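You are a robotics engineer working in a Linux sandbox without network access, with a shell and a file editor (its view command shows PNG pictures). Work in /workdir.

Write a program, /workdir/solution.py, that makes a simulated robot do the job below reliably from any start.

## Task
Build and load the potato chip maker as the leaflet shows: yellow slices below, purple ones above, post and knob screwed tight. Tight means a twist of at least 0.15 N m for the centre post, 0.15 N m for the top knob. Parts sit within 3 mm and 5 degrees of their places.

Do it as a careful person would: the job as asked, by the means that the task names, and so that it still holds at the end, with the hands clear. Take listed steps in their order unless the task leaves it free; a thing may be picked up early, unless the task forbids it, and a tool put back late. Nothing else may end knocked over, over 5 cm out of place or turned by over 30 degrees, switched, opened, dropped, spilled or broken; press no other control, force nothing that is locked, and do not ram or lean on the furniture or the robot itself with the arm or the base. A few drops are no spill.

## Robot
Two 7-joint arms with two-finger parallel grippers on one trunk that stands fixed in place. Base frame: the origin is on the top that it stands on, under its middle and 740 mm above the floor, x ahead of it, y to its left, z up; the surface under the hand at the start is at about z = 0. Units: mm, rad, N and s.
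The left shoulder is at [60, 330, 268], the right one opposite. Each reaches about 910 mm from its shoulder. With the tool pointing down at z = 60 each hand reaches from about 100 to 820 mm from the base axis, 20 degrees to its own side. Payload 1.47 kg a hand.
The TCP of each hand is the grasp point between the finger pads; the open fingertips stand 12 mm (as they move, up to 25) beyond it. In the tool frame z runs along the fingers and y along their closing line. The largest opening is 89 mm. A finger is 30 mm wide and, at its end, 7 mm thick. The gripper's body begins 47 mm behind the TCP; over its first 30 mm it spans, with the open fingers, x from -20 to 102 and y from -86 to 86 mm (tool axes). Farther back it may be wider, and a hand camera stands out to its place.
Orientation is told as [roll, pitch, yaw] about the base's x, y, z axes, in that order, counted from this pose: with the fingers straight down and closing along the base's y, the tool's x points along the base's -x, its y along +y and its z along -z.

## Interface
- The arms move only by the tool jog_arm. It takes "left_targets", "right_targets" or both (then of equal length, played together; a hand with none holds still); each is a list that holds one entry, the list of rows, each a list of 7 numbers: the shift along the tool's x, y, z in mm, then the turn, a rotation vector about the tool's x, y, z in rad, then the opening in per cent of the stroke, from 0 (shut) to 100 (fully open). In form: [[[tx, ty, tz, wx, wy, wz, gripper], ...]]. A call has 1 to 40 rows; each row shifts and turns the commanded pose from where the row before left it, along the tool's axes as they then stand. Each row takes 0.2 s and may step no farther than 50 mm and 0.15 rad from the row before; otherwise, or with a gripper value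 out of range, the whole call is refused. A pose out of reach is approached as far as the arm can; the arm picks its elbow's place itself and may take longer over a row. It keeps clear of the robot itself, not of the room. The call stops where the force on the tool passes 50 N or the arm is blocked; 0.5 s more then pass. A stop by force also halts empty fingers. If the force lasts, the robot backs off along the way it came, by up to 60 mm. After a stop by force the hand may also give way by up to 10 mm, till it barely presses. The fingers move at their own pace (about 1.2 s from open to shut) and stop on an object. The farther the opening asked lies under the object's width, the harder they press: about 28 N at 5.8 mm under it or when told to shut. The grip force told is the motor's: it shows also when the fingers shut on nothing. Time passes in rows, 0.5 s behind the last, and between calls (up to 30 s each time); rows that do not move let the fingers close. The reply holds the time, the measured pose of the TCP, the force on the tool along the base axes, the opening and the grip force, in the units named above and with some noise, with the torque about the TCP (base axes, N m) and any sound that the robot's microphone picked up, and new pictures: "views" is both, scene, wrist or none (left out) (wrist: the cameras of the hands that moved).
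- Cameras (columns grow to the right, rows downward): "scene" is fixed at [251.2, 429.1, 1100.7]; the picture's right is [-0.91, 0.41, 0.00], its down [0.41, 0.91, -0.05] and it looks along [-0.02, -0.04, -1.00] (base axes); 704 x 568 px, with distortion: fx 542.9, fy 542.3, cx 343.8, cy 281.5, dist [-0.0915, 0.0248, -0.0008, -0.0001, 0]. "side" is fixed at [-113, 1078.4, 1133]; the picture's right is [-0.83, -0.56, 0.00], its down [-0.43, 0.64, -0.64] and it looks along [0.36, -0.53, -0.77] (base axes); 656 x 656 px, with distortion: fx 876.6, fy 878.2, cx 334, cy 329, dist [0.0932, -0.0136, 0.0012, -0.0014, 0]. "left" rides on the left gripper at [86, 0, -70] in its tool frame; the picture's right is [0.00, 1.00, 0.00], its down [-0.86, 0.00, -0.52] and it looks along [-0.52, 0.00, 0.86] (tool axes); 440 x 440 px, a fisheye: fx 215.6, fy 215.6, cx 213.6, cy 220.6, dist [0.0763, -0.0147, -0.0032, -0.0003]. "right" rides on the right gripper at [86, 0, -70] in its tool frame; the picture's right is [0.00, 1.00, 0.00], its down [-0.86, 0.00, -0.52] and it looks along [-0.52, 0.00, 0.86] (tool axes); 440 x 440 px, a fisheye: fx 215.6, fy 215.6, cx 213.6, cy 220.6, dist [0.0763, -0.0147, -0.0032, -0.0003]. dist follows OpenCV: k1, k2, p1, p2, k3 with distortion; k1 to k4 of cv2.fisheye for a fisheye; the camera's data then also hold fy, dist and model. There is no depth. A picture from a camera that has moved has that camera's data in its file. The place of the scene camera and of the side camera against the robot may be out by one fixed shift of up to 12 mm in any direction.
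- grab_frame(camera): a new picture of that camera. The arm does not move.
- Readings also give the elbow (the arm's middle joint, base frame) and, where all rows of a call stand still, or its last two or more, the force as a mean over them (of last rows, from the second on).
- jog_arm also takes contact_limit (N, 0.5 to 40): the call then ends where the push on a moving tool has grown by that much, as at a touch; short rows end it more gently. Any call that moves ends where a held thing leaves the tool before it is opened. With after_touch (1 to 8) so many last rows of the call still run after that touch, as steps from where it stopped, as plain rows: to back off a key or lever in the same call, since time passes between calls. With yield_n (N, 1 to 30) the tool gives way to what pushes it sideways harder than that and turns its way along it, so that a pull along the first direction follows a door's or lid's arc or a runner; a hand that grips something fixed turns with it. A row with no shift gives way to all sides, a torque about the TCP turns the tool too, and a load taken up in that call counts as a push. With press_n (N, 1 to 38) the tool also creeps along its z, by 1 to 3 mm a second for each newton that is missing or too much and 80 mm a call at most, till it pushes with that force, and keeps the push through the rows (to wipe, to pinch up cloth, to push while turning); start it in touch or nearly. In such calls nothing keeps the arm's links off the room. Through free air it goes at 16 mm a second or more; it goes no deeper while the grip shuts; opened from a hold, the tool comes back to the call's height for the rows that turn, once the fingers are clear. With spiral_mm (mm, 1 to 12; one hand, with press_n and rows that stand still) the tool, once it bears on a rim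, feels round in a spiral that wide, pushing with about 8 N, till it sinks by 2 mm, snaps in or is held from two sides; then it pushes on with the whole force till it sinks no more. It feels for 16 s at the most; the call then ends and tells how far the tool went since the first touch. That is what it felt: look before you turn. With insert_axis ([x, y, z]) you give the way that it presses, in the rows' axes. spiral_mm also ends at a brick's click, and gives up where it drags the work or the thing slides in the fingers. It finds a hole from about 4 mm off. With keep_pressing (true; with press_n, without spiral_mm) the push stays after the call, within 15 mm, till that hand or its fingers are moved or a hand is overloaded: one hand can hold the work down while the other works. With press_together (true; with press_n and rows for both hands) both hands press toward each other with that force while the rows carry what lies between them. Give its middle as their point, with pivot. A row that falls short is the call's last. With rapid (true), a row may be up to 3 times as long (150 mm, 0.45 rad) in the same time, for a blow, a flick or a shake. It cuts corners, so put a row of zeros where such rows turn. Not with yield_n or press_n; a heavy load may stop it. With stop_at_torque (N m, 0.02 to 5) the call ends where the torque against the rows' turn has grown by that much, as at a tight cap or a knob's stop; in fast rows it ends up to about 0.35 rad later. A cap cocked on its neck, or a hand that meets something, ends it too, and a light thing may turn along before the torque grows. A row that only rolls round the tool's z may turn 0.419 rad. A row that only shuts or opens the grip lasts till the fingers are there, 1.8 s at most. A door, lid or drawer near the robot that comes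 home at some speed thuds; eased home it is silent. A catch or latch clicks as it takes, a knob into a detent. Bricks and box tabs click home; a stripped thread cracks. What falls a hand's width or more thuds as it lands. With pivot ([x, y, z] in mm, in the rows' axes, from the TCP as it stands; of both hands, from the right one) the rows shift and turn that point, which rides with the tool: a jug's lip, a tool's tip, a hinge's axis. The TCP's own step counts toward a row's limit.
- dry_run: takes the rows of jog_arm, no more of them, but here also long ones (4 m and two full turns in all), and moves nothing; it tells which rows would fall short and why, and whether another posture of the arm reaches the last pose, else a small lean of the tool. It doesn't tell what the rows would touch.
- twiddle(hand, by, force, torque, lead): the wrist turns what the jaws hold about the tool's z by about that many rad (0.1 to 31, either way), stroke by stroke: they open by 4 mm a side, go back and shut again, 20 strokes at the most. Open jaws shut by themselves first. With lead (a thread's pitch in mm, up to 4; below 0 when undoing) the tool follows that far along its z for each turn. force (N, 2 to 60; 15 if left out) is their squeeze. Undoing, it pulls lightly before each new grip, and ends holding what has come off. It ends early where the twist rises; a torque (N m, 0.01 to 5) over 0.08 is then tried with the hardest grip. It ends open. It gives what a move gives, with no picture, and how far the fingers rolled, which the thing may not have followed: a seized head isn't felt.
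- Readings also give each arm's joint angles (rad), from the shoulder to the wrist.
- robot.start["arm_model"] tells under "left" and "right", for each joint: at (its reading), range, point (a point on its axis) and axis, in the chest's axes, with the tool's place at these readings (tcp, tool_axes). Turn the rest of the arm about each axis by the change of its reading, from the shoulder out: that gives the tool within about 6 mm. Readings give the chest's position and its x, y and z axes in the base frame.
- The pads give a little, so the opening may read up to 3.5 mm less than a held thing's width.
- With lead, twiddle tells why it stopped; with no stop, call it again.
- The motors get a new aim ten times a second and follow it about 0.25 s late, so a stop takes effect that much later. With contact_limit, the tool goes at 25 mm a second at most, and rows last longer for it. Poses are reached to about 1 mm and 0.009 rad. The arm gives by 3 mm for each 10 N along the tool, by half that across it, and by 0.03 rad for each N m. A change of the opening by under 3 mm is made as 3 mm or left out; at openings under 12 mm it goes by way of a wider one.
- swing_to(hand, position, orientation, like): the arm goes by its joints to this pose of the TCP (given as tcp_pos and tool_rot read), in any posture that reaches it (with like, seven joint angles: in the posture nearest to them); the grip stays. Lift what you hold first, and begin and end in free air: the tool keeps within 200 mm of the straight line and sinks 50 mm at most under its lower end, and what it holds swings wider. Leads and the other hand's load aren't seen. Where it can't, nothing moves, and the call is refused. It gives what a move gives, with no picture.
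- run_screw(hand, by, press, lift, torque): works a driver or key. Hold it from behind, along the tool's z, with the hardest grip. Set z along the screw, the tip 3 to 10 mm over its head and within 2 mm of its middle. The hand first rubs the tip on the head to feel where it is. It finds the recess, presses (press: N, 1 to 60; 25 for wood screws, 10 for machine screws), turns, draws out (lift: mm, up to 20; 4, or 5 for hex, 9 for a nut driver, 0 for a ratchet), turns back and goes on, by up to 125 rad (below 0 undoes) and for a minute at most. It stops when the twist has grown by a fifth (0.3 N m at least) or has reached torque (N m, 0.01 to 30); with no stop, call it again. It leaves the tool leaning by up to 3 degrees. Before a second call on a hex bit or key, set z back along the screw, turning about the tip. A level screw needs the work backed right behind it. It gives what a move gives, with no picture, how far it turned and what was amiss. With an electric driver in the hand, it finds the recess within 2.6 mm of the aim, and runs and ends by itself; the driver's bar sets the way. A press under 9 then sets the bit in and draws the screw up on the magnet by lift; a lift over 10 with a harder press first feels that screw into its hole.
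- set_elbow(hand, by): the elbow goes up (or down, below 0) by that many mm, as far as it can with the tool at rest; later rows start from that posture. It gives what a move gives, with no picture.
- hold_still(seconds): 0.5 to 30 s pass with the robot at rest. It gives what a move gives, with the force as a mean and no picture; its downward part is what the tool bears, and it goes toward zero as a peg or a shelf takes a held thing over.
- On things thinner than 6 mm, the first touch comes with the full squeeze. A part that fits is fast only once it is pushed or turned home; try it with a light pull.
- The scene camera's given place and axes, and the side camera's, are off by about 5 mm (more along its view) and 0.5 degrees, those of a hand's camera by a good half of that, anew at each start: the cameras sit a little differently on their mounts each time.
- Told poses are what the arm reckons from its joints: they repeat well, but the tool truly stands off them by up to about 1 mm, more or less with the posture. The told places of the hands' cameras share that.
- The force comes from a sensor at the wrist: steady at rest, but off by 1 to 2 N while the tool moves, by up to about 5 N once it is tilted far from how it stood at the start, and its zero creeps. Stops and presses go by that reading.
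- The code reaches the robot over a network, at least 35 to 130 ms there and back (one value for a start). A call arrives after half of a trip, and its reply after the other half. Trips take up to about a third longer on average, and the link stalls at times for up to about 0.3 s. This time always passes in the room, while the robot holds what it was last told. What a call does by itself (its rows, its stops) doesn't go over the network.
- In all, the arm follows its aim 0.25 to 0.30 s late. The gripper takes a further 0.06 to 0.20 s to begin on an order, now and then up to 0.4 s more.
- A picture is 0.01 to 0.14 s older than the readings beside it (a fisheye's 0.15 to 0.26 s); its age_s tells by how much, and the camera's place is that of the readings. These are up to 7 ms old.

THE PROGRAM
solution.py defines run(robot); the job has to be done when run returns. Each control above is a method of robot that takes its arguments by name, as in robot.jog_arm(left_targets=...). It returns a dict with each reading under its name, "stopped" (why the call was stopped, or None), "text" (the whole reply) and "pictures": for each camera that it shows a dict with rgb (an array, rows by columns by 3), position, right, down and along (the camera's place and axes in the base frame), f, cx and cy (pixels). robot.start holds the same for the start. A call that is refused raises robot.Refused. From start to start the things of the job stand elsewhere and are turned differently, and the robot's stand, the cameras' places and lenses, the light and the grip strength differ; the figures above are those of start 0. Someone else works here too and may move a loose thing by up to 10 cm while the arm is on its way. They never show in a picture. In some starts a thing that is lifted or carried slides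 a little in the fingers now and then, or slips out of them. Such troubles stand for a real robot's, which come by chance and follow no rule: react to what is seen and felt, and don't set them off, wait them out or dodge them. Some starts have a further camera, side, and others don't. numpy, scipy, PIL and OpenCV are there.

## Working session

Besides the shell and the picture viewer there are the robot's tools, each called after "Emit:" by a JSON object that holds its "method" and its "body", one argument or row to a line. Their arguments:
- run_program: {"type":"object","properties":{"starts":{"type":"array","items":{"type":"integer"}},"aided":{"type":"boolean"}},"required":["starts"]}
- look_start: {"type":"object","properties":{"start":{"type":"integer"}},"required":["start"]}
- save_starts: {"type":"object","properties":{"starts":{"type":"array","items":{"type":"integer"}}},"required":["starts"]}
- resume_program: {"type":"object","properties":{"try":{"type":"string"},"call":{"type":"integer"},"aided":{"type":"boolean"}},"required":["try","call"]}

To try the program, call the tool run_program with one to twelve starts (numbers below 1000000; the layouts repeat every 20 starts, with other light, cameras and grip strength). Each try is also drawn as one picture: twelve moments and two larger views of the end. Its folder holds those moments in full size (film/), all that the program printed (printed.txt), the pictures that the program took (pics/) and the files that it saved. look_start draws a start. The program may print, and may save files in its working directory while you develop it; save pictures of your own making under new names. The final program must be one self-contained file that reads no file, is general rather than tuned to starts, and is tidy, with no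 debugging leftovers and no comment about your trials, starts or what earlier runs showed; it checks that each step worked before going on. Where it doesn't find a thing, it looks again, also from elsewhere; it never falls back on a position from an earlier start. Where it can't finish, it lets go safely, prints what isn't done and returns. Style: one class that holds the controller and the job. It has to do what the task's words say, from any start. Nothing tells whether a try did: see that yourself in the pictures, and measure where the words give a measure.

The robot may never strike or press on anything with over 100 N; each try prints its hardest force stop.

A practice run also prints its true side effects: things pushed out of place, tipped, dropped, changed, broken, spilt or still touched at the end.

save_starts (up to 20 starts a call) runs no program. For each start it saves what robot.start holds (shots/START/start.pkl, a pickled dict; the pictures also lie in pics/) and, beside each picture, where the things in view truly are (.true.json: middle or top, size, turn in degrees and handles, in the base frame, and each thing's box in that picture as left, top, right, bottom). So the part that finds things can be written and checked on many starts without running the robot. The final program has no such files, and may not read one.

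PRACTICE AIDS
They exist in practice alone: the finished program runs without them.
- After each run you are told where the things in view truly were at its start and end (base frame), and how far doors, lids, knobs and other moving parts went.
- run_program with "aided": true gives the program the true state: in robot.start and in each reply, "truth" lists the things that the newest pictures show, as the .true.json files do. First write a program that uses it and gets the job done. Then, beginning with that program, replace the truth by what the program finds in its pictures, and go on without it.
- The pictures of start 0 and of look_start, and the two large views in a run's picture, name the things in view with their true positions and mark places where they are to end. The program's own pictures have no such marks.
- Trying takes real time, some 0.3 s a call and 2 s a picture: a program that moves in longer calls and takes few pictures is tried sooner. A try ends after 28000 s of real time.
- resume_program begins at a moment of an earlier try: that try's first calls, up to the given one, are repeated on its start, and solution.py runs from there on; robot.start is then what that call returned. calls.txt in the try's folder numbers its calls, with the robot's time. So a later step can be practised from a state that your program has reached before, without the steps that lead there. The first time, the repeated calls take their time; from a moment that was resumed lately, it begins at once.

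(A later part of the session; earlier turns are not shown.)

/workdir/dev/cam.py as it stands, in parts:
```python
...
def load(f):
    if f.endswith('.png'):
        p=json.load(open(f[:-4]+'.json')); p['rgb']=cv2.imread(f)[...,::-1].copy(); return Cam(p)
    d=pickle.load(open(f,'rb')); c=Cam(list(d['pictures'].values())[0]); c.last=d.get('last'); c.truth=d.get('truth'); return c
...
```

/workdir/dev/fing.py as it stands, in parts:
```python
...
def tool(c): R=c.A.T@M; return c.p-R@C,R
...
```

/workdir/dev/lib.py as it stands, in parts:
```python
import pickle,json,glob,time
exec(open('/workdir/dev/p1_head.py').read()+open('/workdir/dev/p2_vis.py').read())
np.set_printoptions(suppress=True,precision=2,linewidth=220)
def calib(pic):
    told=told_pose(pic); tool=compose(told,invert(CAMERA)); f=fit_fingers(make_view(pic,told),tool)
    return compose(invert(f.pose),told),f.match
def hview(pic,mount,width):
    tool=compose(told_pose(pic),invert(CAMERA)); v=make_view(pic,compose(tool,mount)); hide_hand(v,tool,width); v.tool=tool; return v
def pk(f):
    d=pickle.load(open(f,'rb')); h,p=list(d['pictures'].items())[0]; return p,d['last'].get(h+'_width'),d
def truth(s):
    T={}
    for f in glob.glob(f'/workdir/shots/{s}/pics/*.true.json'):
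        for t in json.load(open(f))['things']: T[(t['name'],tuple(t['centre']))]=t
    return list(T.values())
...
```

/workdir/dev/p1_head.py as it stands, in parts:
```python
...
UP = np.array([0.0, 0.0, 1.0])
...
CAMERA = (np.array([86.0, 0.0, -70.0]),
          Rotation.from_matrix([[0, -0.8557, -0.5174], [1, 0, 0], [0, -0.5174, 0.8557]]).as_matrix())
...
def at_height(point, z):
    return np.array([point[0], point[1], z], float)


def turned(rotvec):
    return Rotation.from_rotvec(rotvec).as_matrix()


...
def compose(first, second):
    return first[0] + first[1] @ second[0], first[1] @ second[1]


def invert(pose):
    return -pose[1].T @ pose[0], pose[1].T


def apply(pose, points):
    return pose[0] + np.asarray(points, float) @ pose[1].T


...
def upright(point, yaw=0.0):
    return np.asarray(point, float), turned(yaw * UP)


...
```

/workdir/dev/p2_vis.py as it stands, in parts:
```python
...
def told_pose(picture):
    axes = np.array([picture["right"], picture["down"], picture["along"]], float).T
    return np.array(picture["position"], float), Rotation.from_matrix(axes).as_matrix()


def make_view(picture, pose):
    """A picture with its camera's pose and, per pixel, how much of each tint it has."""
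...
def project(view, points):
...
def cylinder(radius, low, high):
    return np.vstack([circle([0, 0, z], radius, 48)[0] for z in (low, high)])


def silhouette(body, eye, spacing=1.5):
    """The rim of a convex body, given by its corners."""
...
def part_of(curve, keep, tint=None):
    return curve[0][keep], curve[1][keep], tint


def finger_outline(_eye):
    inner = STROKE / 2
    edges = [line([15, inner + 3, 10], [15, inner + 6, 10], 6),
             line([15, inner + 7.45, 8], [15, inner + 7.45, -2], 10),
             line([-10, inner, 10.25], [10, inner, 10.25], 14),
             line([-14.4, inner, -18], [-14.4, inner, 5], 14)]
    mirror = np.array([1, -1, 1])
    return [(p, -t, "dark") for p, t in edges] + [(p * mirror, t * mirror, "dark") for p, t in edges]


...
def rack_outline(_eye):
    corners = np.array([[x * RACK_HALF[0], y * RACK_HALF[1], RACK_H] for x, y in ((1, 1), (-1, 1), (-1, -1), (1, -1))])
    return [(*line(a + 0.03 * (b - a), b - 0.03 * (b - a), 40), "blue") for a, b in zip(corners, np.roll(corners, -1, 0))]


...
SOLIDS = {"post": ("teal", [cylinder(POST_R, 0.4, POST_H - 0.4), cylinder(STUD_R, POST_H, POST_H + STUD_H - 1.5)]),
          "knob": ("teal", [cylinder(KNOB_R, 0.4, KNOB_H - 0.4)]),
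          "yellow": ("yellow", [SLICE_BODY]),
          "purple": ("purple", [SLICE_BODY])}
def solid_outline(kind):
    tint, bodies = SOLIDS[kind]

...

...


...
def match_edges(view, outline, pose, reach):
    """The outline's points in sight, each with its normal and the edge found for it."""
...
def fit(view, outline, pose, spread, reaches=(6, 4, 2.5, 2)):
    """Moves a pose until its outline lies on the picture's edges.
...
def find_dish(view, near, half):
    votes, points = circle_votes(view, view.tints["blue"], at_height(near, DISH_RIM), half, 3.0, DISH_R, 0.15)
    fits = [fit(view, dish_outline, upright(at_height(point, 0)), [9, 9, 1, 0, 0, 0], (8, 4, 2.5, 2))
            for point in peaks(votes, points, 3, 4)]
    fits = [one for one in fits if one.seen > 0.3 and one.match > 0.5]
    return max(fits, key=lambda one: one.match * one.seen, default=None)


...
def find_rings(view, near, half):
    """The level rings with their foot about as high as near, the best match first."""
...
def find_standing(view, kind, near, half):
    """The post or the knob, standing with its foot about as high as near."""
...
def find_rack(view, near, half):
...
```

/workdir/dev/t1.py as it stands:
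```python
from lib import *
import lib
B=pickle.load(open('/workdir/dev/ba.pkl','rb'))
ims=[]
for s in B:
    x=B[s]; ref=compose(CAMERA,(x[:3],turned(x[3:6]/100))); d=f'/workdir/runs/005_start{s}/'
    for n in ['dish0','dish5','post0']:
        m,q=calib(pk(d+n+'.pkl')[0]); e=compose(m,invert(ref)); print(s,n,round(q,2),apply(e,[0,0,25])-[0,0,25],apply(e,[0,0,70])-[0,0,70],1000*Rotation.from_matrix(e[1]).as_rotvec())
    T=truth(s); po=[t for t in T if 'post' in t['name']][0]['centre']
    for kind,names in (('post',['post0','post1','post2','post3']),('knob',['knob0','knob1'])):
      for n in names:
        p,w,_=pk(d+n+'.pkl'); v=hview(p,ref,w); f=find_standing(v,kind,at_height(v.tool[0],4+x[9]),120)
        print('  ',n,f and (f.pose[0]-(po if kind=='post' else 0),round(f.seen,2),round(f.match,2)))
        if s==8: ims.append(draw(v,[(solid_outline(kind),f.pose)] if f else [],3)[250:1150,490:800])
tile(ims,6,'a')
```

View /workdir/v/a.png

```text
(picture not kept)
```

```bash
cd /workdir/dev; python3 - <<'EOF'
s=open('p2_vis.py').read()
s=s.replace('''[(p, t, "dark") for p, t in edges] + [(p * mirror, -t * mirror, "dark") for p, t in edges]''','''[(p, -t, "dark") for p, t in edges] + [(p * mirror, t * mirror, "dark") for p, t in edges]''')
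s=s.replace('''    tint, bodies = SOLIDS[kind]
    return lambda eye: [(*silhouette(body, eye), tint) for body in bodies]
''','''    tint, bodies = SOLIDS[kind]

    def outline(eye):
        rims = [silhouette(body, eye) for body in bodies]
        sights = [(points - eye) / np.linalg.norm(points - eye, axis=1, keepdims=True) for points, _ in rims]
        keeps = [np.abs((sight * tangents).sum(1)) < 0.96 for sight, (_, tangents) in zip(sights, rims)]
        for sight, keep in zip(sights[1:], keeps[1:]):
            keep &= (sight @ np.cross(sights[0], rims[0][1]).T).max(1) > 0.004
        return [part_of(rim, keep, tint) for rim, keep in zip(rims, keeps)]

    return outline
''')
open('p2_vis.py','w').write(s)
EOF
python3 t1.py | grep -v knob | cut -c1-110 | head -21
cat > t2.py <<'EOF'
from lib import *
import lib
B=pickle.load(open('/workdir/dev/ba.pkl','rb'))
def views(names):
    for s in B:
        x=B[s]; ref=compose(CAMERA,(x[:3],turned(x[3:6]/100)))
        for n in names:
            p,w,_=pk(f'/workdir/runs/005_start{s}/{n}.pkl'); yield hview(p,ref,w),x[9]
def err(v,ol,pose):
    (P,n,e,f),_=match_edges(v,ol,pose,2); return np.mean(np.where(f,np.minimum(abs(((project(v,apply(pose,P))-e)*n).sum(1)),1.5),1.5))
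for kind,names,rs,hs in (('post',['post0','post1','post2'],(13.25,13.5,13.75,14),(56,57,58,59)),('knob',['knob0','knob1'],(13.5,13.75,14,14.25),(24,25,26,27,28))):
    V=[(v,find_standing(v,kind,at_height(v.tool[0],4+z),120).pose) for v,z in views(names)]
    for r in rs:
        row=[]
        for h in hs:
            lib.SOLIDS[kind][1][0]=cylinder(r,.4,h-.4); ol=solid_outline(kind)
            row.append(np.mean([err(v,ol,fit(v,ol,p,[3,3,.05,0,0,0],(3,2)).pose) for v,p in V]))
        print(kind,r,np.array(row))
for n in ('rack0','rack1','rack2'):
    p,w,_=pk(f'/workdir/runs/002_start4/{n}.pkl'); m,q=calib(pk('/workdir/runs/002_start4/rack0.pkl')[0]); v=hview(p,m,w)
    pose=upright([341.1,365.6,0.3],np.radians(-108))
    o=[]
    for P,T,t in rack_outline(None):
        (PP,nn,e,f),_=match_edges(v,lambda _:[(P,T,t)],pose,12); out=np.cross(T[0],UP)
        a=((e-project(v,apply(pose,PP)))*nn).sum(1)/((project(v,apply(pose,PP+out))-project(v,apply(pose,PP)))*nn).sum(1); o.append(np.median(a[f]))
    print(n,q,np.array(o),apply(invert(pose),v.pose[0]))
EOF
python3 t2.py
```

```text
4 dish0 1.0 [-0.05  0.05  0.41] [-0.11 -0.03  0.41] [ 1.86 -1.3   4.1 ]
4 dish5 0.99 [-0.05  0.11  0.42] [-0.12  0.07  0.42] [ 0.87 -1.73  4.08]
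4 post0 1.0 [-0.06  0.12  0.4 ] [-0.14  0.1   0.4 ] [ 0.5  -1.75  4.34]
   post0 (array([ -0.33,  -0.02, -44.1 ]), 1.0, 0.92)
   post1 (array([ -0.29,   0.04, -44.2 ]), 1.0, 0.93)
   post2 (array([ -0.44,   0.25, -44.25]), 1.0, 0.9)
   post3 (array([ -0.19,   0.67, -44.05]), 1.0, 0.93)
8 dish0 1.0 [ 0.01 -0.06 -0.31] [-0.   -0.2  -0.31] [ 3.3 -0.2  3.5]
8 dish5 1.0 [-0.02 -0.04 -0.26] [-0.04 -0.16 -0.26] [ 2.76 -0.3   3.29]
8 post0 1.0 [ 0.08 -0.02 -0.45] [ 0.05 -0.14 -0.45] [ 2.74 -0.59  3.91]
   post0 (array([  1.12,  -0.43, -44.37]), 1.0, 0.94)
   post1 (array([  1.06,  -0.12, -44.52]), 1.0, 0.87)
   post2 (array([  1.06,   0.01, -44.54]), 1.0, 0.93)
   post3 (array([  1.05,  -0.13, -44.36]), 1.0, 0.91)
18 dish0 0.98 [ 0.03 -0.06  0.24] [-0.02 -0.08  0.24] [ 0.39 -1.04 -3.28]
18 dish5 1.0 [0.03 0.04 0.24] [-0.    0.12  0.24] [-1.92 -0.84 -2.97]
18 post0 1.0 [-0.08  0.03  0.26] [-0.12  0.1   0.26] [-1.49 -0.79 -3.17]
   post0 (array([  0.2 ,   0.53, -44.56]), 1.0, 0.91)
   post1 (array([  0.22,   0.33, -44.63]), 1.0, 0.93)
   post2 (array([  0.04,   0.73, -44.68]), 1.0, 0.95)
   post3 (array([  0.35,   0.88, -44.47]), 1.0, 0.86)
post 13.25 [0.48 0.42 0.32 0.35]
post 13.5 [0.45 0.37 0.39 0.5 ]
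post 13.75 [0.48 0.5  0.61 0.68]
post 14 [0.65 0.72 0.82 0.83]
knob 13.5 [0.69 0.69 0.62 0.4  0.35]
knob 13.75 [0.69 0.63 0.38 0.29 0.55]
knob 14 [0.67 0.43 0.32 0.57 0.74]
knob 14.25 [0.52 0.44 0.62 0.83 0.86]
rack0 0.9886363636363636 [2.69 3.9  3.59 3.57] [-79.9  -25.87 265.27]
rack1 0.9886363636363636 [1.96 2.17 1.87 3.28] [-49.01  11.01 154.88]
rack2 0.9886363636363636 [16.9   2.58  3.46  3.84] [-19.26 -54.13 155.17]
```

```bash
cd /workdir/dev; sed -i 's/^POST_R, POST_H, KNOB_R, KNOB_H = .*/POST_R, POST_H, KNOB_R, KNOB_H = 13.3, 58.0, 13.8, 27.0/; s/^RACK_HALF, RACK_H, RACK_SLICE_Z = .*/RACK_HALF, RACK_H, RACK_SLICE_Z = (79.3, 134.0), 18.0, 28.0/' p1_head.py
cat > t3.py <<'EOF'
from lib import *
def r(a): return np.round(a,1).tolist()
for s in range(20):
    d=pickle.load(open(f'/workdir/shots/{s}/start.pkl','rb')); T=truth(s)
    tp=lambda n:np.array([t['centre'] for t in T if n in t['name']])
    def e(f,n): 
        D=(f.pose[0]-(tp(n) if n!='slice' else tp(n).mean(0)[None]))[:,:2]; return f'{n} {np.linalg.norm(D,axis=1).min():.1f}/{f.seen:.1f}/{f.match:.2f}'
    for c in ('right','left','scene'):
        p=d['pictures'][c]; t0=time.time(); q=0
        if c=='scene': v=make_view(p,told_pose(p))
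        else: m,q=calib(p); v=hview(p,m,88.8)
        near=np.array([330,d[c+'_tcp_pos'][1] if c!='scene' else 50,0.]); half=450 if c!='scene' else 750; o=[]
        f=find_dish(v,near,half); o+=[e(f,'dish')] if f else []
        f=find_rack(v,near,half); o+=[e(f,'slice')] if f else []
        o+=[e(f,'ring') for f in find_rings(v,near+4*UP,half)]
        f=find_standing(v,'post',near+4*UP,half); o+=[e(f,'post')] if f else []
        f=find_standing(v,'knob',near+4*UP,half); o+=[f'knob {r(f.pose[0][:2])} {f.match:.2f}'] if f else []
        print(s,c[0],f'{q:.2f}','|'.join(o),f'{time.time()-t0:.1f}s')
EOF
python3 t3.py
```

```text
0 r 1.00 dish 0.7/0.8/0.96|slice 625.6/1.0/0.72|ring 0.9/1.0/0.86|ring 1.4/0.7/0.78|post 0.6/1.0/1.00|knob [222.4, 75.4] 1.00 1.0s
0 l 1.00 dish 1.5/1.0/1.00|slice 3.5/1.0/0.89 0.9s
0 s 0.00 dish 8.7/1.0/0.73|slice 6.1/1.0/1.00|ring 11.4/1.0/0.93|ring 10.2/1.0/0.91|post 11.4/1.0/0.96|knob [220.9, 66.8] 1.00 2.0s
1 r 1.00 dish 2.3/0.9/0.72|slice 734.5/1.0/0.71|ring 3.4/0.9/0.98|ring 2.4/1.0/0.82|post 2.3/1.0/0.99|knob [217.1, -3.9] 1.00 0.9s
1 l 0.99 dish 3.2/0.7/1.00|slice 3.5/1.0/0.88 0.9s
1 s 0.00 dish 9.6/1.0/0.65|slice 7.7/1.0/0.86|ring 8.6/1.0/0.95|ring 9.1/1.0/0.92|post 10.8/1.0/0.97|knob [217.1, 6.3] 0.82 1.9s
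2 r 1.00 dish 4.5/0.5/0.75|slice 666.4/0.4/0.97|ring 0.8/0.7/0.99|knob [613.7, -33.1] 0.70 0.9s
2 l 1.00 dish 3.0/0.4/1.00|slice 0.8/1.0/1.00 0.8s
2 s 0.00 dish 18.5/1.0/0.63|slice 22.9/1.0/1.00|ring 19.7/1.0/0.83 1.8s
3 r 1.00 dish 3.2/0.7/0.90|slice 767.3/1.0/0.72|ring 3.0/0.5/0.96|ring 2.9/1.0/0.94|post 1.6/1.0/0.95 0.9s
3 l 1.00 dish 2.3/1.0/1.00|slice 2.7/1.0/0.85 0.9s
3 s 0.00 dish 7.8/1.0/0.78|slice 8.5/1.0/1.00|ring 10.0/1.0/0.92|ring 11.3/1.0/0.89 1.9s
4 r 0.99 dish 3.3/1.0/0.84|slice 4.2/0.7/0.99|ring 2.3/1.0/0.92|knob [259.1, -281.0] 1.00 0.9s
4 l 1.00 slice 0.9/1.0/1.00 0.9s
4 s 0.00 dish 6.1/1.0/0.78|slice 5.7/1.0/0.82|ring 7.9/1.0/0.63|knob [257.9, -273.0] 0.96 1.9s
5 r 0.95 dish 4.7/0.7/0.73|slice 713.2/0.8/0.69|ring 3.3/1.0/0.99|post 3.1/0.6/1.00|knob [224.9, -78.0] 1.00 0.9s
5 l 0.98 slice 3.9/0.8/0.94 0.9s
5 s 0.00 dish 13.1/1.0/0.99|slice 15.7/1.0/0.70|ring 12.1/1.0/0.88|ring 11.9/1.0/0.87 1.9s
6 r 0.99 dish 0.8/1.0/0.83|slice 3.1/0.8/1.00|ring 2.1/0.6/0.99|ring 2.2/1.0/0.93|post 1.6/0.9/0.99|knob [174.9, -455.8] 1.00 0.9s
6 l 1.00 dish 3.6/1.0/0.97|slice 3.0/1.0/1.00 0.9s
6 s 0.00 dish 3.3/1.0/0.94|slice 6.8/1.0/0.77|ring 5.3/1.0/0.98|ring 6.9/1.0/0.96|post 254.9/1.0/0.70|knob [172.5, -460.5] 1.00 1.9s
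7 r 0.99 dish 2.6/1.0/0.76|slice 3.9/0.9/0.98|ring 3.8/1.0/0.95|knob [231.5, -385.7] 1.00 0.9s
7 l 1.00 dish 1.5/1.0/0.96|slice 2.1/1.0/1.00 0.9s
7 s 0.00 dish 4.9/1.0/0.63|slice 11.5/1.0/1.00|ring 4.8/1.0/0.70|ring 4.1/1.0/0.61 1.9s
8 r 0.99 dish 3.0/1.0/0.79|slice 4.4/0.6/0.97|ring 2.9/1.0/0.98|knob [658.9, 60.4] 0.72 0.9s
8 l 1.00 dish 1.6/1.0/1.00|slice 3.5/1.0/1.00 0.9s
8 s 0.00 dish 5.1/1.0/0.51|slice 5.3/1.0/1.00 1.9s
9 r 1.00 dish 1.6/1.0/0.84|slice 735.1/0.7/0.69|ring 0.1/1.0/0.98|post 248.0/0.7/0.68|knob [279.1, -112.7] 1.00 0.9s
9 l 1.00 slice 3.7/0.7/0.96 0.9s
9 s 0.00 dish 19.8/1.0/0.97|slice 18.0/1.0/0.74|ring 26.9/1.0/0.96|ring 30.0/1.0/0.93|post 30.3/1.0/0.98|knob [263.6, -135.1] 0.99 1.9s
10 r 1.00 dish 2.0/1.0/0.94|slice 672.9/1.0/0.73|ring 2.4/0.9/0.95|ring 2.3/1.0/0.76|post 1.5/1.0/0.97|knob [165.8, 77.8] 1.00 0.9s
10 l 1.00 dish 0.8/1.0/1.00|slice 2.3/1.0/0.87 0.9s
10 s 0.00 ring 24.4/1.0/0.93|ring 24.9/1.0/0.90|post 26.8/1.0/0.99|knob [341.9, -86.4] 0.80 1.9s
11 r 0.97 dish 2.7/1.0/0.62|slice 4.2/1.0/0.97|ring 1.1/1.0/0.90|knob [214.9, -282.8] 1.00 0.9s
11 l 1.00 dish 1.7/1.0/0.97|slice 2.0/1.0/1.00 0.9s
11 s 0.00 slice 19.2/1.0/0.96|ring 23.4/1.0/0.89|ring 25.4/1.0/0.79 1.9s
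12 r 0.95 dish 2.0/0.7/0.65|slice 773.9/1.0/0.69|ring 3.1/0.5/0.99|ring 2.6/1.0/0.98|post 4.0/1.0/0.99|knob [266.8, -70.7] 0.92 1.0s
12 l 1.00 dish 4.3/1.0/1.00|slice 2.8/0.8/0.84|ring 562.5/0.6/0.64 0.8s
12 s 0.00 dish 19.2/1.0/0.69|slice 21.3/1.0/0.69|ring 19.6/1.0/0.99|ring 19.6/1.0/0.97|post 19.4/1.0/0.98|knob [275.6, -52.1] 0.98 1.9s
13 r 1.00 dish 2.8/1.0/0.81|slice 1.7/0.9/0.90|ring 2.0/0.8/0.97|ring 1.7/1.0/0.95|post 3.3/0.9/0.98|knob [215.8, -173.0] 0.98 0.9s
13 l 1.00 dish 1.7/1.0/0.97|slice 2.2/1.0/1.00 0.9s
13 s 0.00 slice 4.4/1.0/0.98 1.9s
14 r 0.95 dish 3.0/1.0/0.65|slice 3.4/0.8/0.99|ring 0.9/1.0/0.94|knob [222.6, -280.7] 1.00 0.9s
14 l 1.00 dish 0.7/0.6/0.97|slice 2.0/1.0/1.00 0.8s
14 s 0.00 dish 5.0/1.0/0.80|slice 715.7/1.0/0.75|ring 0.9/1.0/0.93|ring 1.2/1.0/0.67|post 0.5/1.0/0.99|knob [402.9, -472.7] 0.80 1.9s
15 r 1.00 dish 2.6/0.8/0.98|slice 665.3/1.0/0.69|ring 2.0/0.7/0.97|ring 2.1/1.0/0.85|post 2.0/1.0/0.94|knob [240.2, 69.3] 1.00 0.9s
15 l 0.98 dish 4.3/0.7/1.00|slice 3.0/0.8/0.87 0.8s
15 s 0.00 dish 1.8/1.0/0.94|slice 1.9/1.0/1.00|ring 1.0/1.0/0.91|ring 0.9/1.0/0.88|post 0.9/1.0/0.97|knob [238.1, 71.9] 0.98 1.9s
16 r 0.95 dish 1.1/0.7/0.70|slice 660.0/0.9/0.70|ring 2.0/1.0/0.90|post 2.4/1.0/0.99|knob [327.4, -197.5] 0.74 1.0s
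16 l 1.00 dish 1.8/1.0/1.00|slice 2.0/1.0/0.89 0.9s
16 s 0.00 dish 6.9/1.0/0.68|slice 3.1/1.0/1.00|ring 7.1/1.0/0.92|ring 6.8/1.0/0.83|post 7.7/1.0/0.94|knob [326.8, -182.2] 0.73 1.9s
17 r 0.98 dish 1.0/1.0/0.79|slice 718.1/0.9/0.67|ring 2.6/0.5/0.95|ring 1.0/1.0/0.94|post 0.9/0.8/1.00|knob [194.1, -465.8] 0.99 0.9s
17 l 0.98 dish 1.2/1.0/0.99|slice 1.6/1.0/1.00 0.9s
17 s 0.00 dish 10.9/1.0/0.97|ring 4.1/1.0/0.92|ring 6.5/1.0/0.78|post 256.1/1.0/0.78|knob [198.1, -460.1] 1.00 1.9s
18 r 0.95 dish 2.8/1.0/0.77|slice 5.8/0.7/1.00|ring 1.8/1.0/0.85|post 2.7/0.7/1.00|knob [245.3, -276.8] 0.99 0.9s
18 l 1.00 dish 0.7/0.7/0.99|slice 2.1/1.0/1.00 0.8s
18 s 0.00 dish 8.2/1.0/0.82|slice 6.7/1.0/0.88|ring 8.2/1.0/0.92|ring 9.4/1.0/0.84|post 10.6/1.0/0.94|knob [430.5, -468.3] 0.69 1.9s
19 r 1.00 dish 1.4/1.0/0.91|slice 772.8/1.0/0.66|ring 1.4/1.0/0.99|post 1.4/0.9/0.98|knob [228.0, -76.2] 1.00 0.9s
19 l 0.99 dish 2.2/1.0/1.00|slice 3.0/1.0/1.00 0.9s
19 s 0.00 dish 2.2/1.0/0.89|slice 4.3/1.0/0.97|ring 2.2/1.0/0.55 1.9s
```

```bash
cd /workdir && ls && ls dev runs && cat dev/p1_head.py
```

```text
dev
pics
runs
shots
solution.py
start0
v
dev:
ba.pkl
ba.py
base.py
cam.py
e1.py
e2.py
e3.py
e4.py
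fing.py
lib.py
p1_head.py
p2_vis.py
sheet.py
t1.py
t2.py
t3.py

runs:
002_start4
003_start4
004_start4
005_start18
005_start4
005_start8
005_start9
"""Builds and loads the potato chip maker in the order of its leaflet.

Ring onto the dish's stud, six yellow slices, centre post, second ring, knob, six
purple slices. Things are located by fitting their outlines to the hand cameras'
pictures, and each camera is calibrated on the fingers that it sees. A pose is a
pair (position, rotation matrix) in the base frame. Units: mm, rad, N and N m.
"""
from types import SimpleNamespace

import cv2
import numpy as np
from scipy.spatial.transform import Rotation

# The parts. Heights count from a part's foot; a slice's pose is that of its middle.
DISH_R, DISH_RIM, DISH_FLOOR = 95.0, 19.7, 10.0
STUD_R, STUD_H, PITCH = 4.0, 31.0, 3.0
RING_R, PLATE_H, HUB_R, HUB_H, BORE_R = 76.0, 3.0, 15.0, 18.0, 4.5
SLOT_AT, SLOT_H, DRAIN_AT, DRAIN_R = 50.0, 16.0, 55.0, 3.8
POST_R, POST_H, KNOB_R, KNOB_H = 13.3, 58.0, 13.8, 27.0
SLICE_R, SLICE_T = 22.0, 3.0
RACK_HALF, RACK_H, RACK_SLICE_Z = (79.3, 134.0), 18.0, 28.0
RACK_SLOTS = np.array([[x, 44.0 * (k - 2.5), RACK_SLICE_Z] for x in (-40, 40) for k in range(6)])
SIXTH = np.pi / 3

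# The robot.
HANDS = ("left", "right")
SHOULDER = {"left": np.array([60.0, 330.0, 268.0]), "right": np.array([60.0, -330.0, 268.0])}
STROKE = 88.8
UP = np.array([0.0, 0.0, 1.0])
DOWN = np.diag([-1.0, 1.0, -1.0])
CAMERA = (np.array([86.0, 0.0, -70.0]),
          Rotation.from_matrix([[0, -0.8557, -0.5174], [1, 0, 0], [0, -0.5174, 0.8557]]).as_matrix())


# ---------------------------------------------------------------- geometry

def wrap(angle, period=2 * np.pi):
    return (angle + period / 2) % period - period / 2


def heading(angle):
    return np.stack([np.cos(angle), np.sin(angle), np.zeros_like(angle)], -1)


def bearing(vector):
    return float(np.arctan2(vector[1], vector[0]))


def flat(vector):
    """The level length of a vector."""
    return float(np.hypot(vector[0], vector[1]))


def at_height(point, z):
    return np.array([point[0], point[1], z], float)


def turned(rotvec):
    return Rotation.from_rotvec(rotvec).as_matrix()


def turn_between(first, second):
    """The rotation vector, in the first one's axes, that leads to the second."""
    return Rotation.from_matrix(first.T @ second).as_rotvec()


def slant(axis):
    """The angle between a direction and the vertical."""
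    return float(np.arctan2(flat(axis), axis[2]))


def compose(first, second):
    return first[0] + first[1] @ second[0], first[1] @ second[1]


def invert(pose):
    return -pose[1].T @ pose[0], pose[1].T


def apply(pose, points):
    return pose[0] + np.asarray(points, float) @ pose[1].T


def raised(pose, by):
    return pose[0] + by * UP, pose[1]


def upright(point, yaw=0.0):
    return np.asarray(point, float), turned(yaw * UP)


def tool_axes(yaw, lean=0.0):
    """Fingers down with the camera looking along yaw; lean raises the camera's side."""
    return Rotation.from_euler("ZY", [yaw, lean]).as_matrix() @ DOWN


def tip_length(width):
    """How far the fingertips stand beyond the TCP at this opening."""
    return float(np.sqrt(54.7 ** 2 - (35 - (STROKE - width) / 2) ** 2) - 29.4)
```

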